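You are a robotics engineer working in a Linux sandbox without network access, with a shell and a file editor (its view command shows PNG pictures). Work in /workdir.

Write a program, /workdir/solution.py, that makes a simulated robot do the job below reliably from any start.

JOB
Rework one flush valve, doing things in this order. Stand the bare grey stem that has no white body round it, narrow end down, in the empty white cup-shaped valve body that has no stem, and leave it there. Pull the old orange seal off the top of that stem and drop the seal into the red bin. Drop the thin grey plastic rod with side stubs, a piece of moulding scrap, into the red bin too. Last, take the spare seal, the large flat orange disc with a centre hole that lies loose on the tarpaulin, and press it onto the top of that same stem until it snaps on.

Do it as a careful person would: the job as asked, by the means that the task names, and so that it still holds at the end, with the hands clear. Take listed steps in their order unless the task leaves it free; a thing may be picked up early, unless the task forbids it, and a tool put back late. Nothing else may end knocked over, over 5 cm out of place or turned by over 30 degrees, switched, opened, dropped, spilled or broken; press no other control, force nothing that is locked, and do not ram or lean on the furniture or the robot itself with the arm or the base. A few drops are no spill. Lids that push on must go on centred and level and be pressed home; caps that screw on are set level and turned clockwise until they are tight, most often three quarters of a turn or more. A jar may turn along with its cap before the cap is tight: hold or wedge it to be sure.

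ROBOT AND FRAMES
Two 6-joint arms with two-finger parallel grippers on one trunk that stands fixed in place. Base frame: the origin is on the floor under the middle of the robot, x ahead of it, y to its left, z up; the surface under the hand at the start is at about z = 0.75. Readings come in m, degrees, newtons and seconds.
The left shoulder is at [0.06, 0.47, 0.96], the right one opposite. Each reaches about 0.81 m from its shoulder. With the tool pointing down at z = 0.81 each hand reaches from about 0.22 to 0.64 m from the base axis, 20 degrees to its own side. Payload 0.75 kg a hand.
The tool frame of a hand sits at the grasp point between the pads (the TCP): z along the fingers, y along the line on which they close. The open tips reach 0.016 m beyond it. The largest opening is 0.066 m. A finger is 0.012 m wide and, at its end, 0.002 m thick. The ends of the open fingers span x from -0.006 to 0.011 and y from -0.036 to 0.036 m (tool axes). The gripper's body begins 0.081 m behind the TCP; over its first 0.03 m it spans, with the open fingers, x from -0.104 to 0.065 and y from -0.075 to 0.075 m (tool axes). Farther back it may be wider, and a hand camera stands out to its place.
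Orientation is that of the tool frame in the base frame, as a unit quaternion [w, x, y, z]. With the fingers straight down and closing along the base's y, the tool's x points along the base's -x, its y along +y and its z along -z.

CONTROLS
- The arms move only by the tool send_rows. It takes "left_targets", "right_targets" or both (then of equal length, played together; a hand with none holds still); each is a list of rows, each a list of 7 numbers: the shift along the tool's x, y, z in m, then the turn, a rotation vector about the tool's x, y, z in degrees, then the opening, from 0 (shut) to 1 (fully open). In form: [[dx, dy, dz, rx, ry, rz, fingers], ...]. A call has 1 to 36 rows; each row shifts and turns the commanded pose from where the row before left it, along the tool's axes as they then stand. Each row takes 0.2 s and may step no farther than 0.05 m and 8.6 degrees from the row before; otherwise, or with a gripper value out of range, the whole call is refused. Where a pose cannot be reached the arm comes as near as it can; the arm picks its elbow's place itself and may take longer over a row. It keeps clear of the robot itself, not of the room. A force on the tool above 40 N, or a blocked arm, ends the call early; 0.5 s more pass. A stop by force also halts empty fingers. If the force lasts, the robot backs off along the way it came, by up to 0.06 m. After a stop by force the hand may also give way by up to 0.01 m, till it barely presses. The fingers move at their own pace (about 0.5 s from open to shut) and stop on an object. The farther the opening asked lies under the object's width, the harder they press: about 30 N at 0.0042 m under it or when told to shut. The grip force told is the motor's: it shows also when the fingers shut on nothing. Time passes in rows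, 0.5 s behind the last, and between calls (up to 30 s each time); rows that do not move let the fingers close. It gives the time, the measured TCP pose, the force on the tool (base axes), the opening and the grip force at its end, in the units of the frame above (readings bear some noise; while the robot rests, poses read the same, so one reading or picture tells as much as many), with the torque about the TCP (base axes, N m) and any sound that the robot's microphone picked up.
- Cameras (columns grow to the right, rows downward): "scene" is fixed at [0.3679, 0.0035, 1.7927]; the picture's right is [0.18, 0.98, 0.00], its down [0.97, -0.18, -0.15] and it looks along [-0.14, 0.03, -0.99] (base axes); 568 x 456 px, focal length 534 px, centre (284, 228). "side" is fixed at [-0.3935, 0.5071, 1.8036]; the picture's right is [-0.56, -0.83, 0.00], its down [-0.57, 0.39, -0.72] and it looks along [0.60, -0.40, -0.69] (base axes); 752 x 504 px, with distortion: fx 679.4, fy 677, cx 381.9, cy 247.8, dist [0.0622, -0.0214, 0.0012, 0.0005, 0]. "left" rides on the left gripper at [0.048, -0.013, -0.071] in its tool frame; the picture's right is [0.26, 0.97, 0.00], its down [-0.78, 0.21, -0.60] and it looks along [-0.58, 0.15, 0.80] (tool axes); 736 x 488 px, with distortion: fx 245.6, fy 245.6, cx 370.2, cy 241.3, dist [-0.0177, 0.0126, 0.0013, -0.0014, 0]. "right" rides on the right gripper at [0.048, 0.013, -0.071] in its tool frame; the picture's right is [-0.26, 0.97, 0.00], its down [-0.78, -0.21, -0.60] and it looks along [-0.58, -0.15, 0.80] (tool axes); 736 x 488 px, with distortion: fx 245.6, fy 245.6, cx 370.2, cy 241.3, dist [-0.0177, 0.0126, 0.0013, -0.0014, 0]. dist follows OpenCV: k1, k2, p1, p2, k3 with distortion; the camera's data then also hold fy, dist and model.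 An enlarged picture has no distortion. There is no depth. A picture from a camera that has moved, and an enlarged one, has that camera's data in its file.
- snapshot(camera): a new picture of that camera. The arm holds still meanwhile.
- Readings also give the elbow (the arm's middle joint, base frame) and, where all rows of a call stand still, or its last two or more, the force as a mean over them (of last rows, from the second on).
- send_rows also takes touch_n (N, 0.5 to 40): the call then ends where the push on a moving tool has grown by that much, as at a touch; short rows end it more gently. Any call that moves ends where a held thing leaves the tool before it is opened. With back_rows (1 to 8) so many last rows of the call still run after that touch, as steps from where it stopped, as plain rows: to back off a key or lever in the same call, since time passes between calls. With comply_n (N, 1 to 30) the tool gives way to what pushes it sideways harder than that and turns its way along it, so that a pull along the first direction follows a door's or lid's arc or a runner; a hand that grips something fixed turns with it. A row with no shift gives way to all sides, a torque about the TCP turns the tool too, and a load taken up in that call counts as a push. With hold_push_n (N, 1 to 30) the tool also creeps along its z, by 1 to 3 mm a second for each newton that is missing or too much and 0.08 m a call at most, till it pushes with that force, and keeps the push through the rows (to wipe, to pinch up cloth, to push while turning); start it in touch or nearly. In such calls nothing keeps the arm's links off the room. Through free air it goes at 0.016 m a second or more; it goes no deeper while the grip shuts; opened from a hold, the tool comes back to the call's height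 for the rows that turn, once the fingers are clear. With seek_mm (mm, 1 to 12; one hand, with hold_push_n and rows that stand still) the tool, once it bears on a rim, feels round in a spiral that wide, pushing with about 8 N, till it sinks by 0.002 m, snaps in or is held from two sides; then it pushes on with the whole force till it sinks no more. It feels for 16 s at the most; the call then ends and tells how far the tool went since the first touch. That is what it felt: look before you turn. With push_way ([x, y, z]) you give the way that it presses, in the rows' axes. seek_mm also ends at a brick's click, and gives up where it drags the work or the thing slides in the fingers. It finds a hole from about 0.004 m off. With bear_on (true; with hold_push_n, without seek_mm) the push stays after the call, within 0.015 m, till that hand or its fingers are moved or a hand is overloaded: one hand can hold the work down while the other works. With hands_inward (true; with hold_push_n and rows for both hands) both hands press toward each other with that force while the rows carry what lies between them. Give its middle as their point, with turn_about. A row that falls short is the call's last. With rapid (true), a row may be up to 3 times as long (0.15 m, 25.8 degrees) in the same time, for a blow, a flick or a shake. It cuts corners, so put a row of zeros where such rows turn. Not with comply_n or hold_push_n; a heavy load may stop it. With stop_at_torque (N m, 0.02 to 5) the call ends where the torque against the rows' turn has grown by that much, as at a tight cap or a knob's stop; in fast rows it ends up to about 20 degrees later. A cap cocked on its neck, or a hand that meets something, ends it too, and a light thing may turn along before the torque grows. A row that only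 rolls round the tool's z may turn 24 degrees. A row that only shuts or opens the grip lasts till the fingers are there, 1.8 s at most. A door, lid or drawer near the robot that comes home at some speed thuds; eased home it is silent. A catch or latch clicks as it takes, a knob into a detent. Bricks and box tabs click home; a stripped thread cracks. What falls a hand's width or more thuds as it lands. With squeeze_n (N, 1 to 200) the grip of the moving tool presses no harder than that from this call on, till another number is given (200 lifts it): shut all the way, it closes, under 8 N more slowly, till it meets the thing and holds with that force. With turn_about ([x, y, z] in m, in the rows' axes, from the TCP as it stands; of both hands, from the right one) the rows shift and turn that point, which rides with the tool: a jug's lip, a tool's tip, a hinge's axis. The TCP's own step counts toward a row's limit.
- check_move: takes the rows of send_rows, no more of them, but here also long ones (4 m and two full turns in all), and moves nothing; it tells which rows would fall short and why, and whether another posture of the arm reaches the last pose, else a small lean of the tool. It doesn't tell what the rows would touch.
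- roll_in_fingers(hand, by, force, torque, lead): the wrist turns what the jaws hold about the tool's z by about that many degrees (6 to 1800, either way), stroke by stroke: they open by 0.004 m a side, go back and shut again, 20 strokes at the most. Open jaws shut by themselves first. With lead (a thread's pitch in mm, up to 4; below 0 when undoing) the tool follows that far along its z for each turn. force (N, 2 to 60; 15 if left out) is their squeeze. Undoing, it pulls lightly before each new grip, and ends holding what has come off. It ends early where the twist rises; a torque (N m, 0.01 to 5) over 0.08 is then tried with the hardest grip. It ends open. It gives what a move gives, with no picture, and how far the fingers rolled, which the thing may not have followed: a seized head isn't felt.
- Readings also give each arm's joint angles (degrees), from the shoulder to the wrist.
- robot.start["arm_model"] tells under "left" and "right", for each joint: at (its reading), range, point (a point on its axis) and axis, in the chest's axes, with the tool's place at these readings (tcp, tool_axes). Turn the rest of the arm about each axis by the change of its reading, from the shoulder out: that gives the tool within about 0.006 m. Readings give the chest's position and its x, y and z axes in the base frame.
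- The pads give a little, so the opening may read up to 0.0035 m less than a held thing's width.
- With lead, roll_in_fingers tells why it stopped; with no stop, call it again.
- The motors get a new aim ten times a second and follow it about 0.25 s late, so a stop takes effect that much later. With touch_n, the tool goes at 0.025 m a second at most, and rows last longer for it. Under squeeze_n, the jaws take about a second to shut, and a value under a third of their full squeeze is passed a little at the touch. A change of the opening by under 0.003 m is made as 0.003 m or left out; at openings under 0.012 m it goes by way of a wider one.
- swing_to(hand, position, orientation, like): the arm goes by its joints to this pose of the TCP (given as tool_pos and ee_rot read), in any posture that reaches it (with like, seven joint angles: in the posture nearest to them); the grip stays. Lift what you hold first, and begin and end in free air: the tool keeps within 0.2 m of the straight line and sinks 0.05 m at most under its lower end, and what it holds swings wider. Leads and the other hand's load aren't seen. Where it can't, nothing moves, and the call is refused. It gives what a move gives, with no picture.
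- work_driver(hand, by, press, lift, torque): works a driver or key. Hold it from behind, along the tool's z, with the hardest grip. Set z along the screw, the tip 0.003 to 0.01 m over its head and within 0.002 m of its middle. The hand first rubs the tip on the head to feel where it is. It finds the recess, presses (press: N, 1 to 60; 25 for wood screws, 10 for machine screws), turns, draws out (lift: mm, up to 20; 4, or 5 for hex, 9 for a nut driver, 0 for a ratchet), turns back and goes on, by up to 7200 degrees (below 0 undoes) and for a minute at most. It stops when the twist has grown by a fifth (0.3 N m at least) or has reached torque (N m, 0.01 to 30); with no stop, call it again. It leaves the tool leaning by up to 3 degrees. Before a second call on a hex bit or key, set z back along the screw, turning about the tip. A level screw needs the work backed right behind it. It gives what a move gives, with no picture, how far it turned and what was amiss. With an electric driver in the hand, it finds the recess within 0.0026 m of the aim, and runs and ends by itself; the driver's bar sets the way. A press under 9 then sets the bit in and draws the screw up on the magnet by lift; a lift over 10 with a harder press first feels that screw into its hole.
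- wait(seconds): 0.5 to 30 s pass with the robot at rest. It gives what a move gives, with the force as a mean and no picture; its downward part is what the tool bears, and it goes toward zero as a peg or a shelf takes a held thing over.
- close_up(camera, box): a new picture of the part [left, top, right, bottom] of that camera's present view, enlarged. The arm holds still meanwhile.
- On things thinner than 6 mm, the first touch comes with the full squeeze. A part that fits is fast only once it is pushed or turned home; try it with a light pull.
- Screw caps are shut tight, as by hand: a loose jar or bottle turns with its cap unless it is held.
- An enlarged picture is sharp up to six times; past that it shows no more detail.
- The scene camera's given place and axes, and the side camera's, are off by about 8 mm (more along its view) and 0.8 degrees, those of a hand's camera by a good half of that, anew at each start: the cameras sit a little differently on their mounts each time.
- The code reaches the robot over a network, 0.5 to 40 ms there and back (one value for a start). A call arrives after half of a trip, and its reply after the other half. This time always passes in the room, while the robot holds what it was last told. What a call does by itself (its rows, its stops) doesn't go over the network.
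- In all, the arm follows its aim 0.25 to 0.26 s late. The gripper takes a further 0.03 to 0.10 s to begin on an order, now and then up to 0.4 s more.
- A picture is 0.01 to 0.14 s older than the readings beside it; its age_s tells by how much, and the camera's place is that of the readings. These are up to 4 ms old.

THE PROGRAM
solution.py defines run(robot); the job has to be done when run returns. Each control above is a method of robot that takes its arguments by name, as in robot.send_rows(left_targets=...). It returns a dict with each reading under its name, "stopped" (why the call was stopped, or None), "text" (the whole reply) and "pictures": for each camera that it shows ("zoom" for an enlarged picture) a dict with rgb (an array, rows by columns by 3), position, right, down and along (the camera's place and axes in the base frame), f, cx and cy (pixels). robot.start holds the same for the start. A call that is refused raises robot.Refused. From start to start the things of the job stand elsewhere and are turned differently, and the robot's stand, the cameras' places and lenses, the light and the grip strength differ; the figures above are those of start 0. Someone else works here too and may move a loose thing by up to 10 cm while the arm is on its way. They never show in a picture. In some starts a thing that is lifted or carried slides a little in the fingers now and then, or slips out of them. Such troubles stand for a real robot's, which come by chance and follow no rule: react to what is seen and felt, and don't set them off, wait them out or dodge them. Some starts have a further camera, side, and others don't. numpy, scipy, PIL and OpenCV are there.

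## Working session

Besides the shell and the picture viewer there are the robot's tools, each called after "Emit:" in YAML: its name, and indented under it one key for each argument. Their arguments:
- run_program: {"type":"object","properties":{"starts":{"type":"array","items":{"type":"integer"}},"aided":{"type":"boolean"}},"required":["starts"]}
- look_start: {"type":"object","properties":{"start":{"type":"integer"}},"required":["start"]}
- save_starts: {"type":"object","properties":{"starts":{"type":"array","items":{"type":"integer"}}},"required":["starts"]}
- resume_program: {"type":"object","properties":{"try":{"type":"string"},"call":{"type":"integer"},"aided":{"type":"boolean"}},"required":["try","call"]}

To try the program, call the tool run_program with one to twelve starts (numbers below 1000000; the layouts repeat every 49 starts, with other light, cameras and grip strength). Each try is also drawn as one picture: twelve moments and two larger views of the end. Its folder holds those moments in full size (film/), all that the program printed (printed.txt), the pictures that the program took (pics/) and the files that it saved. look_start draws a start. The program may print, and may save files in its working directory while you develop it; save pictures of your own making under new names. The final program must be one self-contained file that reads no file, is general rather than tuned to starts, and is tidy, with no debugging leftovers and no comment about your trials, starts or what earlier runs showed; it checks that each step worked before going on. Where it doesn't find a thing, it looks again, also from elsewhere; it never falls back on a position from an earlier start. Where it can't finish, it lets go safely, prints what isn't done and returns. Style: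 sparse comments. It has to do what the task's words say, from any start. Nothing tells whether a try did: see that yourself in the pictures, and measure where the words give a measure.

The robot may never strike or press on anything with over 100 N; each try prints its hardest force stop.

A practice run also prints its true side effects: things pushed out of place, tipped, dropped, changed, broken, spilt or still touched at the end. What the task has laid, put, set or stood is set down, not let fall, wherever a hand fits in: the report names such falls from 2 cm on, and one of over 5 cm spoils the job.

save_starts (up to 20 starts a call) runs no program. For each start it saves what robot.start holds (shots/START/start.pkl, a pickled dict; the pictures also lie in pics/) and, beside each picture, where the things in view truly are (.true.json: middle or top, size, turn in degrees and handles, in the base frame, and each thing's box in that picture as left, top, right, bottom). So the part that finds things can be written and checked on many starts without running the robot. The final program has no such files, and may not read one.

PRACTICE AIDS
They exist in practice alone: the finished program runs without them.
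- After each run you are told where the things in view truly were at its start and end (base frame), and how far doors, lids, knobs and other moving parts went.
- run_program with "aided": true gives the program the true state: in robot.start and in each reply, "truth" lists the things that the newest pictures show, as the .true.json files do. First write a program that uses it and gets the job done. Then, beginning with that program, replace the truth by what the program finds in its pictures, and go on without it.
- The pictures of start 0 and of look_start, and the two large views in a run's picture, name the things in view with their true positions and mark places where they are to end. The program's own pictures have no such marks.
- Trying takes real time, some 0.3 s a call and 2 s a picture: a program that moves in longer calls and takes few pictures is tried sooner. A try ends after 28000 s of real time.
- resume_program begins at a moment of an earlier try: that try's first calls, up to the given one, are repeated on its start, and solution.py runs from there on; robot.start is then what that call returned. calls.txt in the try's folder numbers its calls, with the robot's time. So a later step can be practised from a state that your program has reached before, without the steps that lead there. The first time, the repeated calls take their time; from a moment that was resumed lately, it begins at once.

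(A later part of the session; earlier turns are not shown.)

```bash
cd /workdir && cat src/a_head.py src/b_vision.py
```

```text
"""Rework one flush valve: stem into its body, old seal and sprue into the bin, spare seal on."""
from collections import namedtuple
from copy import copy
from itertools import product
from types import SimpleNamespace

import cv2
import numpy as np
from scipy.ndimage import map_coordinates
from scipy.optimize import least_squares
from scipy.spatial import cKDTree
from scipy.spatial.transform import Rotation

UP = np.array([0, 0, 1.0])
FLAT = np.array([1, 1, 0.0])
TABLE = 0.75
BENCH = ((0.16, -0.42), (0.76, 0.50))
WIDE_BENCH = ((0.16, -0.42), (0.80, 0.80))

# Round parts: outline as (radius, height) about a centre, that centre's height, and colour.
Round = namedtuple("Round", "outline height paint")
DISC = ((0.0283, 0.00175), (0.029, 0.0009), (0.029, -0.0009), (0.0283, -0.00175))
SEAL = Round(DISC, 0.235, "orange")
SEAL_FROM_BELOW = Round(DISC, 0.235, "red")
SPARE = Round(DISC, 0.002, "orange")
FLANGE = Round(((0.029, 0), (0.0295, -0.001), (0.0295, -0.003)), 0.212, "pale")
CUP = Round(((0.0385, 0), (0.039, -0.001), (0.039, -0.012), (0.0328, -0.013), (0.0328, -0.105),
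             (0.025, -0.118)), 0.118, "pale")
SEAL_RADIUS, SEAL_THICKNESS = 0.029, 0.0035
PEG_RADIUS, COLLAR_RADIUS, COLLAR_DEPTH = 0.006, 0.0095, 0.0035
SPRUE_LENGTH, SPRUE_RADIUS = 0.099, 0.003
BIN_SIZE = np.array([0.20, 0.26, 0.125])


class Trouble(Exception):
    """A step did not go as it should."""


def need(found, trouble):
    if not found:
        raise Trouble(trouble)
    return found


def first(things):
    return next(iter(things), None)


def norm(v):
    return float(np.linalg.norm(v))


def unit(v):
    return np.asarray(v, float) / np.linalg.norm(v)


def turn(rotvec):
    return Rotation.from_rotvec(rotvec).as_matrix()


def rotvec(matrix):
    return Rotation.from_matrix(matrix).as_rotvec()


def bearing(angle):
    return np.array([np.cos(angle), np.sin(angle), 0])


def tilt_to(axis):
    side = np.cross(UP, axis)
    return turn(side / max(norm(side), 1e-12) * np.arctan2(norm(side), axis[2]))


def degrees_between(a, b):
    return np.degrees(np.arccos(np.clip(unit(a) @ unit(b), -1, 1)))


# ---------------------------------------------------------------- seeing

def blur(image, sigma):
    return cv2.GaussianBlur(image, (0, 0), sigma)


def sample(image, uv):
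    return map_coordinates(image, [uv[..., 1], uv[..., 0]], order=1, mode="nearest")


def peaks(score, count, spacing):
    score = score.copy()
    for _ in range(count):
        i, j = np.unravel_index(score.argmax(), score.shape)
        yield i, j, score[i, j]
        score[max(0, i - spacing):i + spacing, max(0, j - spacing):j + spacing] = -9


def edges(image, uv, normal, reach):
    """The steepest rise along each normal, to a fraction of a pixel, and its height."""
    offsets = np.arange(-reach, reach + 0.1, 0.25)
    line = uv[:, None] + offsets[None, :, None] * normal[:, None]
    rise = sample(image, line + normal[:, None]) - sample(image, line - normal[:, None])
    best = rise.argmax(1)
    i, j = np.arange(len(best)), np.clip(best, 2, len(offsets) - 3)
    a, b, c = rise[i, j - 2], rise[i, j], rise[i, j + 2]
    shift = offsets[j] + 0.5 * np.clip((a - c) / np.minimum(2 * (a - 2 * b + c), -1e-9), -1, 1)
    return uv + shift[:, None] * normal, b * (j == best)


class View:
    """A picture with the pose of its camera."""

    def __init__(self, picture, axes=None, place=None):
        self.rgb = picture["rgb"]
        self.size = np.array(self.rgb.shape[1::-1])
        given = np.column_stack([picture["right"], picture["down"], picture["along"]])
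        self.axes = given if axes is None else axes
        self.place = np.array(picture["position"], float) if place is None else place
        self.focal = np.array([picture["f"], picture.get("fy", picture["f"])])
        self.middle = np.array([picture["cx"], picture["cy"]])
        self.dist = picture.get("dist")

    def pixels(self, rays):
        xy = rays[..., :2] / np.maximum(rays[..., 2:], 1e-3)
        if self.dist is not None:
            k1, k2, p1, p2, k3 = self.dist
            x, y = xy[..., 0], xy[..., 1]
            r = np.minimum(x * x + y * y, 4)
            xy = np.stack([x * k + 2 * p1 * x * y + p2 * (r + 2 * x * x),
                           y * k + p1 * (r + 2 * y * y) + 2 * p2 * x * y], -1)
        return xy * self.focal + self.middle

    def project(self, points):
        return self.pixels((np.asarray(points) - self.place) @ self.axes)

    def inside(self, uv, margin=0):
        return ((uv > margin) & (uv < self.size - 1 - margin)).all(-1)

    def scale(self, point):
        return self.focal[0] / max((point - self.place) @ self.axes[:, 2], 0.03)

    def paint(self, name):
        r, g, b = cv2.split(self.rgb.astype("f4"))
        if name == "pale":
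            return np.minimum(np.minimum(r, g), b) / 255
        amount = {"red": r - g, "orange": np.minimum(r - b, 4 * (g - b)),
                  "crimson": r - g - 2 * np.maximum(g - b - 0.05 * r, 0)}[name]
        return np.clip(amount / (r + 40), 0, 1)

    def plan(self, image, z, area, cell):
        """The image laid flat on the plane at height z: values, where seen, and the points."""
        (x0, y0), (x1, y1) = area
        x, y = np.meshgrid(np.arange(x0, x1, cell), np.arange(y0, y1, cell), indexing="ij")
        points = np.stack([x, y, np.full_like(x, z)], -1)
        uv = self.project(points)
        smooth = blur(image, np.clip(0.4 * cell * self.scale(points.mean((0, 1))), 0.3, 3))
        return sample(smooth, uv), self.inside(uv), points


def around(point, radius):
    return point[:2] - radius, point[:2] + radius


def circle(radius, count):
    a = np.linspace(0, 2 * np.pi, count, endpoint=False)
    return radius * np.c_[np.cos(a), np.sin(a), 0 * a]


def painted_share(view, paint, centre, radius):
    """The share of a level circle that shows this colour."""
    uv = view.project(centre + circle(radius, 36))
    return np.mean((sample(view.paint(paint), uv) > 0.25) & view.inside(uv))


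def clutter_round(view, centre):
    """Points that fill the white things lying round a place, taken to be about as high as they are wide."""
    flat, seen, points = view.plan(view.paint("pale"), TABLE + 0.04, around(centre, 0.25), 0.008)
    white = (flat > np.percentile(flat, 30) + 0.25) & seen
    white = cv2.morphologyEx(white.astype("u1"), cv2.MORPH_OPEN, np.ones((2, 2)))
    height = 0.025 + 0.02 * cv2.distanceTransform(white, cv2.DIST_L2, 3)
    return np.concatenate([points[(white > 0) & (height > z)] + (z - 0.04) * UP for z in np.arange(0.01, 0.11, 0.01)])


def silhouette(view, part, centre, axis, count=120):
    """Points on a round part's outline, in its own frame, and their outward normals in the view."""
    points = np.concatenate([circle(radius, 180) + z * UP for radius, z in part.outline])
    uv = view.project(points @ tilt_to(axis).T + centre)
    hull = cv2.convexHull(uv.astype("f4"), returnPoints=False)[:, 0]
    hull = np.r_[hull, hull[0]]
    sides = np.diff(uv[hull], axis=0)
    lengths = np.linalg.norm(sides, axis=1) + 1e-9
    bridging = abs(np.diff(hull // 180)) > 1
    ends = np.cumsum(lengths * ~bridging)
    along = (np.arange(count) + 0.5) / count * ends[-1]
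    i = np.searchsorted(ends, along)
    w = ((ends[i] - along) / lengths[i])[:, None]
    return (points[hull[i]] * w + points[hull[i + 1]] * (1 - w),
            np.c_[sides[i, 1], -sides[i, 0]] / lengths[i, None])


def fit_round(view, image, part, centre, axis=UP, rigid=0):
    """Centre and axis of a round part from its outline; fit is the share of the outline found.

    The axis is kept as given for the first rigid of the five passes."""
    base, state = tilt_to(axis), np.r_[centre, 0, 0]

    def place(points, s):
        return view.project(points @ tilt_to(unit(base @ [s[3], s[4], 1])).T + s[:3])

    widest = np.clip(0.004 * view.scale(centre), 3, 14)
    for k, reach in enumerate([*np.geomspace(widest, 2.5, 4), 2.5]):
        points, out = silhouette(view, part, state[:3], unit(base @ [state[3], state[4], 1]))
        found, rise = edges(image, place(points, state), -out, reach)
        ok = (rise > 0.04) & view.inside(found, 3)
        if ok.sum() < 25:
            return None
        free = np.array([1, 1, 1, k >= rigid, k >= rigid])
        result = least_squares(
            lambda s: np.r_[((place(points[ok], s * free) - found[ok]) * out[ok]).sum(1), s[3:] * 3],
            state, x_scale=[1e-3] * 3 + [0.02] * 2, loss="cauchy", f_scale=max(0.5, reach / 6),
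            max_nfev=25)
        state = result.x * free
    return SimpleNamespace(centre=state[:3], axis=unit(base @ [state[3], state[4], 1]),
                           fit=(abs(result.fun[:-2]) < 1).sum() / len(points))


def locate_round(view, part, guess, span, axis=UP, rigid=3):
    """The round part within span of a guess, whatever its height."""
    image = view.paint(part.paint)
    distance, radius = norm(guess - view.place), part.outline[1][0]
    ray = unit(guess - view.place)
    across = unit(np.cross(view.axes[:, 1], ray))
    steps = np.arange(-span, span + 1e-9, radius / 10)
    depths = min(0.18 * distance, span) * np.linspace(-1, 1, 7)
    shifts = np.stack(np.meshgrid(steps, steps, depths), -1)
    shifts = shifts.reshape(-1, 3) @ np.array([across, np.cross(ray, across), ray])
    points, out = silhouette(view, part, guess, axis, 32)
    width = max(1.5, 0.1 * radius * view.scale(guess))
    soft = blur(image, width / 2)
    uv = view.project((points @ tilt_to(axis).T + guess)[None] + shifts[:, None])
    step = np.clip(sample(soft, uv - width * out) - sample(soft, uv + width * out), -0.2, 0.2)
    score = (step * view.inside(uv)).mean(1).reshape(-1, len(depths))
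    starts = shifts.reshape(-1, len(depths), 3)[score.argmax(0), np.arange(len(depths))]
    starts, sharp, fits = starts[np.argsort(-score.max(0))], blur(image, 1), []
    for shift in (*starts, 0):
        found = fit_round(view, sharp, part, guess + shift, axis, rigid)
        if found and norm(found.centre - guess) < 1.5 * span + 0.005:
            fits.append(found)
            if found.fit > 0.8:
                break
    return max(fits, key=lambda found: found.fit, default=None)


def find_round(view, part, area=BENCH):
    """All such parts that stand upright at their proper height on the bench, the best first."""
    cell, radius, image = 0.002, part.outline[1][0], view.paint(part.paint)
    flat, seen, points = view.plan(image, TABLE + part.height, area, cell)
    slope = np.gradient(blur(flat, 1))
    size = np.hypot(*slope) + 0.02
    x, y = np.mgrid[-26:27, -26:27] * cell
    r = np.hypot(x, y) + 1e-9
    ring = np.exp(-0.5 * ((r - radius) / cell) ** 2)
    score = sum(cv2.filter2D((g * seen / size).astype("f4"), -1, -ring * k / r / ring.sum(),
                             borderType=cv2.BORDER_CONSTANT) for g, k in zip(slope, (x, y)))
    parts, sharp = [], blur(image, 0.8)
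    for i, j, value in peaks(score, 8, 12):
        fits = [fit_round(view, sharp, part, points[i, j], rigid=k) for k in (5, 2) if value > 0.2]
        fits = [f for f in fits if f and f.fit > 0.6 and degrees_between(f.axis, UP) < 12]
        if not fits:
            continue
        found = max(fits, key=lambda f: f.fit)
        ray = found.centre - view.place
        if abs(found.centre[2] - points[i, j, 2]) > 0.02 + 0.05 * norm(ray):
            continue
        if part.paint == "orange" and np.median(sample(image, view.project(found.centre + circle(0.013, 24)))) < 0.3:
            continue
        found.centre = view.place + ray * (points[i, j, 2] - view.place[2]) / ray[2]
        found.rank = found.fit + value
        if found.rank > 1.15 and all(norm(found.centre - other.centre) > 0.015 for other in parts):
            parts.append(found)
    return sorted(parts, key=lambda found: -found.rank)


def shades(view):
    return np.log(blur(view.paint("pale"), 0.8) + 0.05)


def circle_under(seal, z, radius, span, worth):
    """The level circle at height z that best fits an edge seen through the seal's hole, and its score."""
    view, image, out = seal.view, shades(seal.view), circle(1, int(radius / 0.00008))

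    def scores(centres):
        rays = centres[:, None] + radius * out - view.place
        seen = True
        for face in (-0.5, 0.5):
            hole = seal.centre + face * SEAL_THICKNESS * seal.axis - view.place
            through = rays * (hole @ seal.axis / (rays @ seal.axis))[..., None]
            seen = seen & (np.linalg.norm(through - hole, axis=-1) < PEG_RADIUS - 0.0005)
        inner, outer = (sample(image, view.project(view.place + rays + d * out)) for d in (-0.00025, 0.00025))
        return (worth(inner, outer) * seen).sum(1)

    best = seal.centre * FLAT + z * UP
    for reach, step in ((span, 0.00025), (0.0005, 0.00005)):
        x, y = np.mgrid[-reach:reach + 1e-9:step, -reach:reach + 1e-9:step].reshape(2, -1)
        centres = best + np.c_[x, y, 0 * x]
        score = scores(centres)
        best = centres[score.argmax()]
    return best, score.max()


def find_peg(seal, z):
    """The peg's top at height z, from the edge of its shaded collar against the lit flange."""
    centre, score = circle_under(seal, z - COLLAR_DEPTH, COLLAR_RADIUS, 0.01,
                                 lambda inner, outer: np.clip(outer - inner - 0.3, -0.3, 1))
    return SimpleNamespace(centre=centre + COLLAR_DEPTH * UP) if score > 6 else None


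def off_peg(seal, z):
    """How far a seal that rests on the peg lies off its middle.

    The gap beside the peg is darker than any shadow on it. A peg just beyond the hole shows no gap."""
    hole = seal.view.project(seal.centre - SEAL_THICKNESS / 2 * seal.axis + circle(PEG_RADIUS - 0.0005, 72))
    darkest = sample(shades(seal.view), hole).min()
    centre, _ = circle_under(seal, z, PEG_RADIUS, 0.003, lambda inner, outer:
                             np.clip(inner - outer, 0, 0.4) * np.clip(0.9 + darkest - outer, 0, 0.7))
    miss = (seal.centre - centre) * FLAT
    return miss if norm(miss) > 0.0005 else 0.001 * unit((seal.view.place - seal.centre) * FLAT)


def has_sunk(seal):
    """Whether the peg has come up through the seal's hole, and so hides the hole's far wall."""
    away = unit(np.cross(seal.axis, np.cross(seal.centre - seal.view.place, seal.axis)))
    wall = [seal.centre - 0.0006 * seal.axis + PEG_RADIUS * turn(a * seal.axis) @ away
            for a in np.linspace(-0.6, 0.6, 15)]
    return np.median(sample(seal.view.paint("red"), seal.view.project(wall))) < 0.25


def find_rods(view, area, shortest=0.085):
    """Thin pale rods on the table, the best first: centre, direction and seen length."""
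    cell = 0.001
    flat, seen, points = view.plan(view.paint("pale"), TABLE + SPRUE_RADIUS, area, cell)
    ridge = cv2.morphologyEx(np.log(flat + 0.04), cv2.MORPH_TOPHAT,
                             cv2.getStructuringElement(cv2.MORPH_ELLIPSE, (17, 17)))
    rods, red = [], view.paint("red")
    for level in (0.3, 0.4, 0.5, 0.65, 0.8):
        count, labels, stats, _ = cv2.connectedComponentsWithStats(((ridge > level) & seen).astype("u1"))
        for k in range(1, count):
            if not 150 < stats[k, cv2.CC_STAT_AREA] < 1100:
                continue
            blob = labels == k
            middle = points[blob].mean(0)
            along, across, _ = np.linalg.svd(points[blob] - middle, full_matrices=False)[2]
            s, t = (points[blob] - middle) @ along, (points[blob] - middle) @ across
            length = np.ptp(s)
            if not shortest < length < 0.116 or t.std() > 0.0032:
                continue
            centre = middle + along * (s.max() + s.min()) / 2
            line = centre + np.linspace(-0.4, 0.4, 20)[:, None] * length * along
            on, left, right = (sample(flat, ((line + d * across)[:, :2] - area[0])[:, ::-1] / cell)
                               for d in (0, 0.009, -0.009))
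            contrast = np.percentile(np.log((on + 0.04) / (np.maximum(left, right) + 0.04)), 25)
            rank = contrast - 10 * abs(length - SPRUE_LENGTH) - abs(contrast / 2 - level) / 4
            grey = np.median(sample(red, view.project(line))) < 0.12
            if grey and np.median(on) > 0.25 and contrast > 0.3 and rank > 0:
                rods.append(SimpleNamespace(centre=centre, axis=along, length=length, rank=rank))
    return sorted(rods, key=lambda rod: -rod.rank)


def bin_corners(centre, yaw, margin=0):
    shape = [(x * w, y * w, z) for x, y in product((-0.5, 0.5), repeat=2) for z, w in ((0, 0.94), (1, 0.99))]
    return (shape * (BIN_SIZE + 2 * margin * FLAT)) @ turn(yaw * UP).T + [centre[0], centre[1], TABLE]


def bin_shadow(view, centre, yaw, margin=0):
    mask = np.zeros(view.rgb.shape[:2], "u1")
    corners = view.project(bin_corners(centre, yaw, margin)).astype("i4")
    return cv2.fillConvexPoly(mask, cv2.convexHull(corners), 1) > 0


def bin_colour(view):
    return cv2.morphologyEx((view.paint("crimson") > 0.3).astype("u1"), cv2.MORPH_OPEN, np.ones((3, 3)))


def bin_has_moved(view, known):
    """Whether red shows outside the bin's known place; an arm over the bin does not mislead this."""
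    near, far = (bin_shadow(view, known.centre, known.yaw, margin) for margin in (0.02, 0.08))
    return bin_colour(view)[far & ~near].sum() > 0.001 * view.scale(known.centre) ** 2


def find_bin(view):
    red = bin_colour(view)
    flat, seen, points = view.plan(red.astype("f4"), TABLE + 0.06, BENCH, 0.005)
    share = cv2.boxFilter((flat * seen).astype("f4"), -1, (41, 41), borderType=cv2.BORDER_CONSTANT)
    i, j, value = next(peaks(share, 1, 1))
    if value < 0.4:
        return None
    count, labels, stats, _ = cv2.connectedComponentsWithStats(red)
    parts = [k for k in np.unique(labels[bin_shadow(view, points[i, j], 0)])
             if k and stats[k, cv2.CC_STAT_AREA] > 60]
    outline = cv2.convexHull(np.argwhere(np.isin(labels, parts))[:, ::-1].astype("f4"))[:, 0]
    ways = circle(1, 72)[:, :2].T
    extent = (outline @ ways).max(0)
    whole = view.inside(outline[(outline @ ways).argmax(0)], 2)

    def misfit(s):
        return ((view.project(bin_corners(s, s[2])) @ ways).max(0) - extent)[whole]

    tolerance = 0.004 * view.scale(points[i, j])
    result = min((least_squares(misfit, [*points[i, j, :2], yaw], x_scale=[0.01, 0.01, 0.1],
                                loss="cauchy", f_scale=tolerance) for yaw in np.arange(4) * np.pi / 4),
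                 key=lambda r: r.cost)
    fit = (abs(result.fun) < 2 * tolerance).sum() / len(whole)
    return SimpleNamespace(centre=np.r_[result.x[:2], TABLE], yaw=result.x[2], fit=fit) if fit > 0.5 else None


def fingertip_outline(gap):
    points, tangents = [], []
    for side in (-1, 1):
        y = side * gap / 2
        corners = np.array([[0.0130, y + side * 0.01065, -0.006], [0.0084, y + side * 0.0013, 0.016],
                            [0.0084, y, 0.016], [-0.0018, y, 0.016],
                            [-0.0091, y + side * 0.00195, -0.006]])
        for a, b, count in ((0, 1, 14), (2, 3, 10), (3, 4, 14)):
            for w in np.linspace(0.12, 0.88, count):
                points.append(corners[a] * (1 - w) + corners[b] * w)
                tangents.append(side * unit(corners[b] - corners[a]))
    return np.array(points), np.array(tangents)


def fit_mount(views, gaps):
    """A hand camera's true pose in the tool frame, from where it sees the fingertips."""
    shots = []
    for view, gap in zip(views, gaps):
        points, tangents = fingertip_outline(gap)
        way = view.project(points + 1e-4 * tangents) - view.project(points)
        normals = np.c_[-way[:, 1], way[:, 0]] / np.linalg.norm(way, axis=1)[:, None]
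        shots.append((view, (points - view.place) @ view.axes, normals,
                      np.log(view.rgb.max(2).astype("f4") + 12)))
    shifts = np.mgrid[-14:14.1:0.8, -12:12.1:0.8, -26:26:2].reshape(3, -1).T / 1000
    score = 0
    for view, rays, normals, image in shots:
        uv, soft = view.pixels(rays[None, ::2] - shifts[:, None]), blur(image, 2.5)
        step = sample(soft, uv + 4 * normals[::2]) - sample(soft, uv - 4 * normals[::2])
        score = score + np.clip(step, -0.3, 0.3).mean(1)
    error = np.r_[shifts[score.argmax()], 0, 0, 0]
    spread = np.array([0.006, 0.006, 0.012, 0.009, 0.009, 0.009])

    def place(view, rays, e):
        return view.pixels((rays - e[:3]) @ turn(e[3:]))

    for reach in (10, 6, 3):
        found = [edges(blur(image, 1), place(view, rays, error), normals, reach)
                 for view, rays, normals, image in shots]
        result = least_squares(
            lambda e: np.concatenate([((place(view, rays, e) - uv) * normals).sum(1)[rise > 0.1]
                                      for (view, rays, normals, _), (uv, rise) in zip(shots, found)]
                                     + [e / spread]),
            error, x_scale=1e-3, loss="soft_l1", f_scale=0.7)
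        error = result.x
    view = views[0]
    return SimpleNamespace(axes=view.axes @ turn(error[3:]), place=view.place + view.axes @ error[:3],
                           fit=(abs(result.fun[:-6]) < 1).sum() / sum(len(shot[1]) for shot in shots))
```

```bash
cd /workdir && cat src/c_hand.py src/d_plan.py
```

```text
# ---------------------------------------------------------------- moving

UPPER_ARM, FOREARM, WRIST, CRANK = 0.3058, 0.30, 0.20, 11.23
STRETCH = 0.57
PAD = np.array([0.003, 0, 0])
TIP, FULL_GAP = 0.016, 0.066


def tool(heading, pitch):
    """Tool axes that lean from straight down toward a heading (radians) by pitch (degrees)."""
    return turn(heading * UP) @ turn([0, -np.radians(pitch), 0]) @ np.diag([-1.0, 1, -1])


def posture(shoulder, place, axes):
    """Where elbow and wrist lie for a tool pose, and how far the arm is stretched and bent."""
    wrist = place - WRIST * axes[:, 2]
    span = wrist - shoulder
    out, stretch = unit(span * FLAT), norm(span)
    cosine = (stretch ** 2 + UPPER_ARM ** 2 - FOREARM ** 2) / (2 * stretch * UPPER_ARM)
    upper = np.arctan2(span @ out, span[2]) - np.arccos(min(cosine, 1))
    elbow = shoulder + UPPER_ARM * (np.sin(upper) * out + np.cos(upper) * UP)
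    hinge = np.cross(wrist - elbow, axes[:, 2])
    return SimpleNamespace(
        wrist=wrist, elbow=elbow, stretch=stretch, heading=np.arctan2(out[1], out[0]),
        upper=np.degrees(upper), lower=degrees_between(wrist - elbow, UP),
        bend=degrees_between(wrist - elbow, axes[:, 2]),
        twist=degrees_between(hinge, np.cross(UP, out)), roll=degrees_between(hinge, axes[:, 1]))


class Link:
    """Calls the robot, and keeps its newest readings and the sounds that it has heard."""

    def __init__(self, robot):
        self.robot, self.readings, self.heard = robot, robot.start, ""

    def call(self, control, **arguments):
        try:
            reply = getattr(self.robot, control)(**arguments)
        except self.robot.Refused as refusal:
            raise Trouble(f"{control} was refused: {refusal}") from None
        if "left_tool_pos" in reply:
            self.readings = reply
        self.heard += "".join(line for line in reply["text"].splitlines() if line.startswith("heard"))
        return reply

    def snapshot(self, camera):
        return self.call("snapshot", camera=camera)["pictures"][camera]

    def close_up(self, camera, box):
        return self.call("close_up", camera=camera, box=[int(edge) for edge in box])["pictures"]["zoom"]


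class Hand:
    """One arm. Its joints stick and sag, so exact moves go in short steps against the readings."""

    def __init__(self, link, side):
        self.link, self.side = link, side
        start = link.robot.start
        self.shoulder = np.add(start["chest position"], start["arm_model"][side]["point"][1])
        self.picture = start["pictures"][side]
        self.aim, self.aim_axes = self.place, self.read_axes
        self.opening = min(1.0, self.gap / FULL_GAP)
        self.lean = np.eye(3)
        camera = View(self.picture)
        self.mount = SimpleNamespace(axes=self.axes.T @ camera.axes, fit=0,
                                     place=self.axes.T @ (camera.place - self.place))

    @property
    def place(self):
        return np.array(self.link.readings[self.side + "_tool_pos"])

    @property
    def force(self):
        return np.array(self.link.readings[self.side + "_contact_force"])

    @property
    def gap(self):
        return self.link.readings[self.side + "_finger_gap"]

    @property
    def read_axes(self):
        w, x, y, z = self.link.readings[self.side + "_ee_rot"]
        return Rotation.from_quat([x, y, z, w]).as_matrix()

    @property
    def axes(self):
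        """The true tool axes: the read ones, put right by what the camera saw of level things."""
        return self.lean @ self.read_axes

    @property
    def holding(self):
        return self.opening == 0 and self.gap > 0.001

    @property
    def past_straight(self):
        return self.link.readings[self.side + "_joint angles"][5] < 5

    def heading(self, point):
        return np.arctan2(point[1] - self.shoulder[1], point[0] - self.shoulder[0])

    def stretch(self, place, axes):
        return posture(self.shoulder, place, axes).stretch

    def reaches(self, place, axes):
        arm = posture(self.shoulder, place, axes)
        return arm.stretch < STRETCH and arm.bend < 116

    def start_afresh(self, trouble=None):
        """After a stop, or a pose out of reach, the robot's rows go on from where the arm has got to."""
        self.aim, self.aim_axes = self.place, self.read_axes
        need(not trouble, f"the {self.side} arm {trouble}")

    def check(self, reply):
        if reply["stopped"]:
            self.start_afresh("was stopped: " + reply["stopped"])

    def send(self, rows):
        for k in range(0, len(rows), 36):
            self.check(self.link.call("send_rows", **{self.side + "_targets": rows[k:k + 36]}))

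    def command(self, aim, aim_axes, step=0.03):
        """Go straight to an aim. The tool turns the short way as seen from the arm, which swings round too."""
        shift, sweep = aim - self.aim, (self.heading(aim) - self.heading(self.aim)) * UP
        start, spin = self.aim_axes, rotvec(self.aim_axes.T @ turn(-sweep) @ aim_axes)
        count = int(max(norm(shift) / step, np.degrees(norm(start.T @ sweep + spin)) / 6,
                        np.degrees(norm(sweep) + norm(spin)) / 8)) + 1
        rows = []
        for share in np.arange(1, count + 1) / count:
            before, self.aim_axes = self.aim_axes, turn(share * sweep) @ start @ turn(share * spin)
            rows.append([*map(float, before.T @ shift / count),
                         *map(float, np.degrees(rotvec(before.T @ self.aim_axes))), float(self.opening)])
        self.aim = np.array(aim, float)
        self.send(rows)

    def move(self, place, axes=None, step=0.03):
        step = min(step, 0.015) if self.holding else step
        self.command(place, self.aim_axes if axes is None else self.lean.T @ axes, step)
        short = max(norm(self.aim - self.place), 0.25 * norm(rotvec(self.aim_axes.T @ self.read_axes)))
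        if short > 0.022:
            self.start_afresh(short > 0.04 and "falls short")

    def nudge(self, shift, axes=None):
        spin = np.zeros(3) if axes is None else rotvec(axes @ self.axes.T)
        self.command(self.aim + shift, turn(0.6 * spin) @ self.aim_axes, 0.012)
        if norm(self.aim - self.place) > 0.075:
            self.start_afresh("does not follow")

    def track(self, place, axes, step=0.008, slack=0.0012):
        """Follow a straight line in steps and come to rest within slack of its end."""
        start = self.place
        count = int(norm(place - start) / step) + 1
        for i in range(1, count + 16):
            error = start + (place - start) * min(1, i / count) - self.place
            if i > count:
                near = abs(error) < slack
                if near.all() and norm(rotvec(axes @ self.axes.T)) < 0.012:
                    return
                error = error * np.where(near, 0.4, 1)
            self.nudge(error, axes)

    def bear_down(self, contact, axes, force, until=None):
        """Sink onto what lies at the contact point and push; returns the unloaded force reading."""
        free = min(self.force[2], 14)
        for _ in range(60):
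            height = self.place[2] - contact[2]
            if height > 0.006:
                free = max(free, self.force[2]) if self.force[2] < 16 else free
            free = max(free, 4)
            if self.force[2] > free + force or norm(self.force) > 37 or (until and until in self.link.heard):
                return free
            if height < -0.025:
                break
            steer = 0.7 if self.force[2] < free + 3 else 0
            self.nudge(steer * (contact - self.place) * FLAT - np.clip(height / 3, 0.002, 0.008) * UP,
                       axes if steer else None)
        raise Trouble("nothing was felt under the hand")

    def push(self, force, until):
        """Press straight down till a sound is heard or the force reads this much."""
        for _ in range(30):
            if until in self.link.heard or self.force[2] > force or norm(self.force) > 37:
                return
            self.nudge(-0.002 * UP)

    def ease(self, rest=6):
        """Take a downward push off without lifting."""
        for _ in range(20):
            if self.force[2] < rest:
                return
            self.nudge(np.clip(0.0004 * self.force[2], 0.002, 0.008) * UP)

    def touch_down(self, contact, axes):
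        self.bear_down(contact, axes, 5)
        self.ease(0)

    def swing(self, place, axes):
        """Go by the joints, which may carry the wrist through its straight position."""
        arm = posture(self.shoulder, place, axes)
        like = [np.degrees(arm.heading) * (-1 if self.side == "left" else 1), arm.upper - CRANK, 0,
                arm.lower - arm.upper + CRANK, 0, degrees_between(axes[:, 2], UP) - arm.lower, 0]
        x, y, z, w = map(float, Rotation.from_matrix(axes).as_quat())
        reply = self.link.call("swing_to", hand=self.side, position=[*map(float, place)],
                               orientation=[w, x, y, z], like=[*map(float, like)])
        self.aim, self.aim_axes = np.array(place), axes
        self.check(reply)

    def fingers(self, opening):
        self.opening = opening
        self.send([[0, 0, 0, 0, 0, 0, float(opening)]] * 4)

    def view(self, picture, place=None, axes=None):
        place, axes = (self.place, self.axes) if place is None else (place, axes)
        return View(picture, axes @ self.mount.axes, place + axes @ self.mount.place)

    def look(self):
        return self.view(self.link.snapshot(self.side))

    def zoom(self, point, radius):
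        whole = self.view(self.picture)
        ray = unit(point - whole.place)
        across = unit(np.cross(ray, whole.axes[:, 1]))
        a = np.linspace(0, 2 * np.pi, 13)[:, None]
        uv = whole.project(point + radius * (np.cos(a) * across + np.sin(a) * np.cross(ray, across)))
        low = np.clip(uv.min(0), 0, whole.size - 40)
        high = np.clip(uv.max(0), low + 40, whole.size)
        return self.view(self.link.close_up(self.side, (*low, *high)))

    def locate(self, part, guess, span, least=0.6, axis=UP, tilt="level"):
        """A round part near the guess. Its tilt is "known", "free", or "level" and so shows the hand's lean."""
        depth = part.outline[-1][1]
        view = self.zoom(guess + 0.35 * depth * UP, span + part.outline[1][0] - 0.2 * depth + 0.003)
        found = locate_round(view, part, guess, span, axis, {"known": 5, "level": 3, "free": 0}[tilt])
        if found is None or found.fit < least or degrees_between(found.axis, axis) > (30 if tilt == "free" else 9):
            return None
        found.view = view
        if tilt == "level":
            correction = tilt_to(found.axis).T
            self.lean = correction @ self.lean
            found.centre = self.place + correction @ (found.centre - self.place)
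        return found

    def calibrate(self):
        """Find how the hand's camera truly sits, from two looks at the fingertips."""
        left, top = self.picture["cx"] - (140 if self.side == "left" else 160), self.picture["cy"] - 141
        views, gaps = [], []
        for opening in (0.3, 1):
            self.fingers(opening)
            view = View(self.link.close_up(self.side, (left, top, left + 300, top + 200)))
            view.axes, view.place = self.read_axes.T @ view.axes, self.read_axes.T @ (view.place - self.place)
            views.append(view)
            gaps.append(self.gap)
        self.mount = max(self.mount, fit_mount(views, gaps), key=lambda mount: mount.fit)


# ---------------------------------------------------------------- keeping clear

CLEAR_HEIGHT = 1.06
STAND_FRONT, STAND_TOP = 0.18, 0.825


def box_points(x, y, z):
    ranges = [np.linspace(low, high, int((high - low) / 0.025) + 2) for low, high in (x, y, z)]
    return np.array(list(product(*ranges)))


HAND_BODY = np.concatenate([
    box_points((-0.033, 0.033), (-0.076, 0.076), (-0.112, -0.068)),
    box_points((0.030, 0.065), (-0.028, 0.005), (-0.088, -0.060)),
    box_points((-0.112, -0.040), (-0.024, 0.024), (-0.148, -0.090)),
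    box_points((-0.032, 0.032), (-0.032, 0.032), (-0.225, -0.112))])


def finger_points(gap):
    return np.array([(0.003 + x * width, side * (gap / 2 + thickness), z)
                     for x, side in product((-1, 1), repeat=2)
                     for z, width, thickness in ((TIP, 0.006, 0.002), (-0.006, 0.012, 0.011),
                                                 (-0.03, 0.02, 0.022), (-0.058, 0.029, 0.028))])


def beyond(*overhangs):
    """Signed distance from a solid, given how far points lie outside each pair of its faces."""
    overhangs = np.array(overhangs)
    return np.linalg.norm(np.maximum(overhangs, 0), axis=0) + np.minimum(overhangs.max(0), 0)


def off_segment(points, a, b):
    points, a, b = points * FLAT, a * FLAT, b * FLAT
    share = np.clip((points - a) @ (b - a) / max((b - a) @ (b - a), 1e-9), 0, 1)
    return np.linalg.norm(points - a - share[..., None] * (b - a), axis=-1)


class Room:
    """What an arm has to keep clear of: the robot's stand, the bin, the valve and any clutter."""

    def __init__(self, reject_bin, valve, clutter=(), shift=np.zeros(3)):
        self.bin, self.bin_axes = reject_bin.centre + shift * FLAT, turn(reject_bin.yaw * UP)
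        self.valve = valve + shift * FLAT
        clutter = [point + shift * FLAT for point in clutter if norm((point - valve) * FLAT) > 0.13]
        self.clutter = cKDTree(clutter) if clutter else None

    def off_bin(self, points):
        local = (points - self.bin) @ self.bin_axes
        return beyond(*(abs(local[..., k]) - BIN_SIZE[k] / 2 for k in (0, 1)), local[..., 2] - BIN_SIZE[2])

    def off_others(self, points):
        gaps = [self.off_bin(points), beyond(points[..., 0] - STAND_FRONT, points[..., 2] - STAND_TOP)]
        return np.min(gaps + ([self.clutter.query(points)[0]] if self.clutter else []), axis=0)

    def distance(self, points):
        out, height = np.linalg.norm((points - self.valve) * FLAT, axis=-1), points[..., 2] - TABLE
        return np.min([beyond(out - 0.039, height - CUP.height), beyond(out - 0.03, height - 0.24),
                       self.off_others(points)], axis=0)

    def clearance(self, hand, place, axes, gap):
        """The hand's and forearm's least distance from things; -1 where the arm can't take the pose."""
        arm = posture(hand.shoulder, place, axes)
        if arm.stretch > STRETCH + 0.01 or not 20 < arm.bend < 118 or arm.twist > 70 or arm.roll > 145:
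            return -1
        forearm = np.linspace(arm.wrist, arm.elbow, 12)
        body = np.r_[HAND_BODY, finger_points(gap)] @ axes.T + place
        return min(self.distance(body).min(), self.distance(forearm).min() - 0.033)

    def way_in(self, hand, place, axes, gap):
        """The best point at a clear height from which a straight move leads to the pose."""
        def worth(entry):
            least = min(self.clearance(hand, p, axes, gap) for p in np.linspace(place, entry, 7))
            return min(least, 0.035) - 0.05 * norm((entry - place) * FLAT), least, entry

        above = place * FLAT + (CLEAR_HEIGHT - 0.02) * UP
        entries = [above] + [above + far * bearing(k * np.pi / 6)
                             for far in (0.05, 0.1, 0.16) for k in range(12)]
        return max(map(worth, entries), key=lambda option: option[0])[1:]

    def choose(self, hand, grasps):
        """The grasp that best joins ease (a low cost) with clearance, and its way in."""
        def worth(grasp):
            return 40 * min(grasp.clearance, 0.03) - grasp.cost - 3 * (grasp.clearance < 0.008)

        for grasp in grasps:
            grasp.clearance = self.clearance(hand, grasp.place, grasp.axes, grasp.gap)
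        best = None
        for grasp in sorted(grasps, key=worth, reverse=True)[:25]:
            if best is not None and worth(grasp) <= worth(best):
                break
            least, grasp.entry = self.way_in(hand, grasp.place + 0.03 * UP, grasp.axes, grasp.gap)
            grasp.clearance = min(grasp.clearance, least)
            best = grasp if best is None else max(best, grasp, key=worth)
        return need(best, "there is no way to take hold")


def table_grasp(point, heading, pitch, gap, cost):
    """The pose in which the fingertips' lowest corners touch the table either side of a point."""
    axes, slope = tool(heading, pitch), np.sin(np.radians(pitch))
    offset = 0.002 * abs(slope) * UP - axes @ [PAD[0] + 0.003 * np.clip(10 * slope, -1, 1), 0, TIP]
    return SimpleNamespace(place=point * FLAT + TABLE * UP + offset, offset=offset, axes=axes, heading=heading,
                           gap=gap, cost=cost)


def disc_grasps(hand, centre, pitches):
    return [table_grasp(centre, hand.heading(centre) + np.radians(swivel), pitch, FULL_GAP,
                        (pitch / 22) ** 2 + abs(swivel) / 300)
            for swivel in range(-135, 136, 15) for pitch in pitches]


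def into_the_open(room, hand, grasp, centre, pitch):
    """The shortest clear shift that brings a gripped seal to where it can be taken with this pitch."""
    def cost(shift):
        ease = max(min(room.clearance(hand, other.place + lift * UP, other.axes, other.gap) for lift in (0, 0.04))
                   for other in disc_grasps(hand, centre + shift, [pitch])[::3])
        way = min(min(room.clearance(hand, grasp.place + share * shift, grasp.axes, grasp.gap),
                      room.distance(centre + share * shift) - SEAL_RADIUS) for share in (0.3, 0.6, 1))
        return norm(shift) + 10 * max(0, 0.03 - ease) + 50 * max(0, min(0.015, grasp.clearance) - way)

    return min((far * bearing(k * np.pi / 9) for far in (0.05, 0.08, 0.11, 0.15) for k in range(18)), key=cost)


def out_of_the_way(room, hand, centre):
    """The shift of the valve that best makes room for the hand at a seal that lies beside it."""
    def cost(shift):
        after, foot = copy(room), (room.valve + shift) * FLAT + TABLE * UP
        after.valve = room.valve + shift
        ease = max(after.clearance(hand, grasp.place, grasp.axes, grasp.gap)
                   for grasp in disc_grasps(hand, centre, [0]))
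        total = norm(shift) + 5 * max(0, 0.025 - ease) + 3 * max(0, norm((foot - hand.shoulder) * FLAT) - 0.46)
        total += 10 * max(0, 0.06 - off_segment(centre, room.valve, foot))
        return total + 3 * max(0, 0.1 - room.off_others(foot))

    return min((far * bearing(k * np.pi / 9) for far in (0.05, 0.08, 0.11) for k in range(18)), key=cost)


def rod_grasps(hand, rod, room):
    """Ways to take a rod: across it, askew so that it swings square, or by first raking it into the open."""
    options, line = [], rod.centre + np.linspace(-0.05, 0.05, 11)[:, None] * rod.axis
    for along, flip, skew, pitch in product((0, -0.02, 0.02, -0.034, 0.034), (0, np.pi),
                                            (0, -20, 20, -35, 35, -50, 50, -90, 90), range(-45, 46, 9)):
        spin, point, rake = np.radians(skew), rod.centre + along * rod.axis, None
        heading = np.arctan2(rod.axis[1], rod.axis[0]) + flip + spin
        cost = (pitch / 50) ** 2 + (along / 0.055) ** 2
        if abs(skew) < 90:
            gap = min(FULL_GAP, (0.026 + 0.008 * abs(np.sin(spin))) / np.cos(spin))
            cost += (skew / 55) ** 2 + abs(skew * pitch) / 1200
            free = not skew or room.distance(point + (line - point) @ turn(spin * UP).T).min() > 0.008
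        else:
            point, gap, cost = point + 0.011 * bearing(heading), 0.045, cost + 1.2
            rake = -0.06 * bearing(heading)
            free = abs(along) < 0.03 and room.distance(line + rake).min() > room.distance(line).min() + 0.02
        grasp = table_grasp(point, heading, pitch, gap, cost)
        grasp.from_rod, grasp.rake = grasp.place - rod.centre, rake
        view = hand.view(hand.picture, grasp.place + 0.08 * UP, grasp.axes)
        if free and view.inside(view.project(line)).mean() > 0.6:
            if rake is None or room.clearance(hand, grasp.place + rake, grasp.axes, gap) > 0.01:
                options.append(grasp)
    return options


def work_spot(room, left, right, loose):
    """The handiest place for the valve that both hands reach, past the loose things (point, radius)."""
    def cost(spot):
        reach = norm((spot - right.shoulder) * FLAT)
        total = norm(spot - room.valve) + 8 * max(0, reach - 0.725) + 8 * max(0, 0.6 - reach)
        total += 3 * max(0, norm((spot - left.shoulder) * FLAT) - 0.53) + 8 * max(0, 0.25 - spot[0])
        total += 3 * max(0, 0.14 - room.off_bin(spot * FLAT + TABLE * UP))
        brush = [0.05 + radius - off_segment(point, room.valve, spot) for point, radius in loose]
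        crowd = [0.12 - norm((point - spot) * FLAT) for point, _ in loose]
        return total + (8 * max([0] + brush) + 0.7 * max([0] + crowd)) * (norm(spot - room.valve) > 0)

    return min((room.valve + far * bearing(k * np.pi / 18)
                for far in np.arange(0, 0.22, 0.01) for k in range(36)), key=cost)
```

```bash
cd /workdir && cat src/z_debug.py; ls runs/074_start1231 | head -30; grep -n "==\|Trouble\|heard\|thud" runs/074_start1231/trace.txt | cut -c1-170 | head -50
```

```text
# ---- development tracing
np.set_printoptions(precision=4, suppress=True, linewidth=220)
TR = {}
def _t(h): return f"{h.link.readings['time']:6.1f} {h.side[0].upper()}"
def _mm(v): return np.round(np.asarray(v) * 1e3, 1)
_call = Link.call
def call(s, control, **k):
    o = _call(s, control, **k)
    for t in o.get("truth") or []: TR[t["name"]] = t
    for l in o["text"].split("\n"):
        if l.startswith("heard") or (o.get("stopped") and not l.startswith(("left", "right", "chest", "time"))): print(f"{s.readings['time']:6.1f}   TEXT call {s.robot.n}", l[:300])
    return o
Link.call = call
def wrap(cls, name, after):
    f = getattr(cls, name)
    def g(s, *a, **k):
        r = f(s, *a, **k); after(s, r, *a, **k); return r
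    setattr(cls, name, g)
def truth(robot):
    o = robot.snapshot(camera=CAMS[-1])
    for t in o.get("truth") or []: TR[t["name"]] = t
    if o.get("truth"): print("         truth", *[f"{k}{TR[n]['centre']}/{TR[n]['tilt']}" for k, n in (("stem", "pull-out valve stem"), ("cup", "take-apart flush valve"), ("old", "orange seal"), ("spare", "spare seal"), ("rod", "plastic sprue")) if n in TR])
def pname(p): return [k for k in ("SEAL", "SEAL_FROM_BELOW", "SPARE", "FLANGE", "CUP") if globals()[k] is p][0]
wrap(Hand, "locate", lambda s, r, part, guess, *a, **k: print(_t(s), "locate", pname(part), *((r.centre, "d", _mm(r.centre - guess), "n", np.degrees(r.axis[:2]).round(1), f"fit {r.fit:.2f}") if r else ("NONE", guess))))
wrap(Hand, "track", lambda s, r, place, *a, **k: print(_t(s), "track", place, "err", _mm(s.place - place), "off", _mm(s.aim - s.place), "F", s.force))
wrap(Hand, "fingers", lambda s, r, g: print(_t(s), "fingers", g, s.gap, s.place, "F", s.force))
LOUD = [0]
wrap(Hand, "nudge", lambda s, r, d, *a: LOUD[0] and print(_t(s), "   nudge", _mm(d), "at", _mm(s.place), "F", s.force))
def loud(cls, name):
    f = getattr(cls, name)
    def g(*a, **k):
        LOUD[0] += 1
        try: return f(*a, **k)
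        finally: LOUD[0] -= 1
    setattr(cls, name, g)
loud(Hand, "push")
_hs = has_sunk
def has_sunk(seal):
    r = _hs(seal); r and print("          sunk")
    return r
_fp = find_peg
def find_peg(seal, z):
    r = _fp(seal, z)
    print("          peg", None if r is None else _mm(r.centre - seal.centre))
    return r
_op = off_peg
def off_peg(seal, z):
    r = _op(seal, z); print("          miss", _mm(r))
    return r
wrap(Hand, "bear_down", lambda s, r, c, *a, **k: print(_t(s), "bear", "at", _mm(s.place - c), "free", r, "F", s.force, "off", _mm(s.aim - s.place)))
wrap(Hand, "ease", lambda s, r, *a: print(_t(s), "ease", s.place, "F", s.force))
wrap(Hand, "calibrate", lambda s, r: print(_t(s), "mount", s.mount.place, round(s.mount.fit, 2)))
wrap(Hand, "swing", lambda s, r, *a: print(_t(s), "swing", s.place, s.link.readings[s.side + "_joint angles"]))
wrap(Job, "glance", lambda s, r, *a, **k: print(_t(s.left), "glance", *[f"{n}{t and t.centre}" for n, t in zip(a, r)]))
wrap(Job, "vantage", lambda s, r, f, *a: print(_t(s.left), "vantage", _mm(r[0] + r[1] @ s.held.offset - f)))
wrap(Job, "let_go_top", lambda s, r, *a: print(_t(s.left), "let go"))
wrap(Job, "recover", lambda s, r: print(_t(s.left), "recovered at call", s.link.robot.n, "load", s.load))
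wrap(Job, "locate_sprue", lambda s, r, rod, *a: print(_t(s.left), "sprue", r.centre, "d", _mm(r.centre - rod.centre), f"len {r.length:.4f} ang {degrees_between(r.axis, rod.axis):.1f}"))
wrap(Room, "choose", lambda s, r, h, *a: print(_t(h), "grasp", f"clear {r.clearance:.3f} cost {r.cost:.2f} gap {r.gap:.3f} z", r.axes[:, 2], "y", r.axes[:, 1], "entry", _mm(r.entry - r.place)))
if DEBUG_TRUTH:
    for _n in ("insert", "slide_valve", "hold_float", "withdraw_right", "seated", "leave", "recover", "turn_over"):
        wrap(Job, _n, lambda s, r, *a, **k: truth(s.link.robot))
import pickle, base64, zlib
CAMS = []
class Counted:
    def __init__(s, robot, n=0): s._r, s.n, s.start, s.Refused = robot, n, robot.start, robot.Refused
    def __getattr__(s, k):
        f = getattr(s._r, k)
        def g(**a):
            s.n += 1
            return f(**a)
        return g
def _state(job):
    def hand(h):
        d = {k: v for k, v in vars(h).items() if k != "link"}
        d["picture"] = dict(d["picture"], rgb=np.zeros(d["picture"]["rgb"].shape, "u1"))
        return d
    d = {k: hand(v) if isinstance(v, Hand) else v for k, v in vars(job).items() if k != "link"}
    if d["held"]: d["held"] = SimpleNamespace(**dict(vars(d["held"]), part=pname(d["held"].part)))
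    d["readings"] = {k: v for k, v in job.link.readings.items() if k != "pictures"}
    return d
STEPS = ["prepare", "stand_stem", "pull_seal", "bin_seal", "slide_home", "bin_sprue", "fit_spare"]
def _save(job, name, file):
    open(f"state_{file}.txt", "w").write(f"RESUME = ({name!r}, {job.link.robot.n}, {base64.b64encode(zlib.compress(pickle.dumps(_state(job))))!r})\n")
DONE = []
def checkpoint(name):
    def after(job, r, *a, **k):
        if name == "slide_home" and job.snapped: return
        CAMS[:] = job.cameras; DONE[:] = [name]
        print(f"== {name} done at call {job.link.robot.n}, {job.link.readings['time']:.0f} s")
        _save(job, name, name)
    wrap(Job, name, after)
for _n in STEPS: checkpoint(_n)
wrap(Job, "recover", lambda job, r: _save(job, DONE[0], f"call{job.link.robot.n}"))
if "RESUME" in globals():
    DONE[:] = [RESUME[0]]
    def _init(job, robot):
        d = pickle.loads(zlib.decompress(base64.b64decode(RESUME[2])))
        job.link = Link(robot); job.link.readings = d.pop("readings")
        for k in ("left", "right"):
            h = Hand.__new__(Hand); vars(h).update(d[k], link=job.link); d[k] = h
        vars(job).update(d); job.taken = set(job.taken); job.fell = getattr(job, 'fell', False); job.held and setattr(job.held, 'part', globals()[getattr(job.held, 'part', 'SEAL')]); CAMS[:] = job.cameras
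    Job.__init__ = _init
    def _once(name):
        f = getattr(Job, name)
        def g(s): setattr(Job, name, f)
        setattr(Job, name, g)
    for _n in STEPS[:STEPS.index(RESUME[0]) + 1]: _once(_n)
_run = run
def run(robot):
    import sys, traceback, builtins
    class Tee:
        def __init__(s): s.f = open("trace.txt", "w"); s.last = []
        def write(s, t): s.f.write(t); s.f.flush(); s.last.append(t)
        def flush(s): pass
    out, sys.stdout = sys.stdout, Tee()
    try: _run(Counted(robot, RESUME[1] if 'RESUME' in globals() else 0))
    except BaseException: print(traceback.format_exc())
    finally:
        t, sys.stdout = sys.stdout, out
        L = "".join(t.last).strip().split("\n")
        print("\n".join([l for l in L if l.startswith(("Trouble", "Not", "Done"))] + L[-1:])[-900:])
calls.txt
film
film.png
pics
printed.txt
solution.py
state_bin_seal.txt
state_bin_sprue.txt
state_call375.txt
state_call389.txt
state_call405.txt
state_call419.txt
state_call433.txt
state_call447.txt
state_call461.txt
state_call476.txt
state_call490.txt
state_call505.txt
state_call519.txt
state_call533.txt
state_prepare.txt
state_pull_seal.txt
state_slide_home.txt
state_stand_stem.txt
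trace.txt
10:== prepare done at call 14, 17 s
41:== stand_stem done at call 97, 86 s
82: 159.0   TEXT call 195 heard: pop
87:== pull_seal done at call 212, 179 s
89:== bin_seal done at call 219, 193 s
110:== slide_home done at call 264, 226 s
126: 276.2   TEXT call 314 heard: thud
128:== bin_sprue done at call 317, 281 s
149: 329.2   TEXT call 374 heard: thud
151:Trouble: the left arm was stopped: stopped in row 1 (left hand): the held thing left the tool; the commanded pose is now the measured one.
156:Trouble: the spare can't be found.
161:Trouble: the spare can't be found.
166:Trouble: the spare can't be found.
171:Trouble: the spare can't be found.
176:Trouble: the spare can't be found.
181:Trouble: the spare can't be found.
186:Trouble: the spare can't be found.
191:Trouble: the spare can't be found.
196:Trouble: the spare can't be found.
201:Trouble: the spare can't be found.
206:Trouble: the spare can't be found.
```

```bash
cd /workdir && grep -n "==\|Trouble\|heard\|thud" runs/074_start1241/trace.txt | cut -c1-170 | head -50; cat tools/callpic.py tools/env2.py | head -80
```

```text
10:== prepare done at call 14, 17 s
43:== stand_stem done at call 106, 97 s
84: 179.2   TEXT call 212 heard: pop
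89:== pull_seal done at call 232, 200 s
90: 208.8   TEXT call 236 heard: thud
92:== bin_seal done at call 239, 214 s
119:== slide_home done at call 329, 283 s
135: 338.3   TEXT call 381 heard: thud
137:== bin_sprue done at call 384, 344 s
155: 403.5   TEXT call 451 heard: thud
157:Trouble: the left arm was stopped: stopped in row 4 (left hand): the held thing left the tool; the commanded pose is now the measured one.
198: 514.8   TEXT call 570 heard: thud
200:Trouble: the left arm was stopped: stopped in row 5 (left hand): the held thing left the tool; the commanded pose is now the measured one.
259: 632.9   TEXT call 714 heard: snap
269:== fit_spare done at call 726, 641 s
import sys,glob,os
def pics(run):
    """(time, path) for every picture call of a run"""
    fs=sorted(f for f in glob.glob(f'/workdir/runs/{run}/pics/*.png') if not os.path.basename(f).startswith('000'))
    fs.sort(key=lambda f:int(os.path.basename(f).split('_')[0]))
    ts=[float(l.split()[1]) for l in open(f'/workdir/runs/{run}/calls.txt') if l.split()[-1] in('close_up','snapshot')]
    return list(zip(ts[-len(fs):],fs))
def at(run,t): return [f for tt,f in pics(run) if abs(tt-t)<.06]
if __name__=='__main__':
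    out=[]
    for a in sys.argv[1:]:
        if '_' in a: run=a
        else: out+=at(run,float(a))
    print(*out)
def near(run,t):
    return min(pics(run),key=lambda p:abs(p[0]-t)+(0 if 'zoom' in p[1] else 5))[1]
import os,json,pickle,glob,sys
sys.path.insert(0,'/workdir')
for _f in sorted(glob.glob('/workdir/src/[a-y]_*.py')): exec(open(_f).read())
np.set_printoptions(precision=4,suppress=True,linewidth=200)
from tools.spr import things
def loadpic(path):
    d=json.load(open(path.replace('.png','.json'))); d['rgb']=cv2.imread(path)[:,:,::-1].copy()
    for k in ('position','right','down','along'): d[k]=np.array(d[k])
    return d
def draw(v,*uvs):
    im=v.rgb[:,:,::-1].copy()
    for uv in uvs:
        for u in np.reshape(uv,(-1,2)): cv2.circle(im,(int(round(u[0]*8)),int(round(u[1]*8))),8,(0,255,0),-1,cv2.LINE_AA,3)
    return im
def sheet(ims,out='v/g.png',nc=5,w=380,h=330):
    T=[]
    for im in ims:
        s=min(w/im.shape[1],h/im.shape[0]); im=cv2.resize(im,None,fx=s,fy=s,interpolation=cv2.INTER_AREA); c=np.zeros((h+1,w+1,3),'u1'); c[:im.shape[0],:im.shape[1]]=im; T.append(c)
    while len(T)%nc: T.append(T[0]*0)
    cv2.imwrite(out,np.vstack([np.hstack(T[i:i+nc]) for i in range(0,len(T),nc)]))
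def start(s): return pickle.load(open(f'/workdir/shots/{s}/start.pkl','rb'))
```

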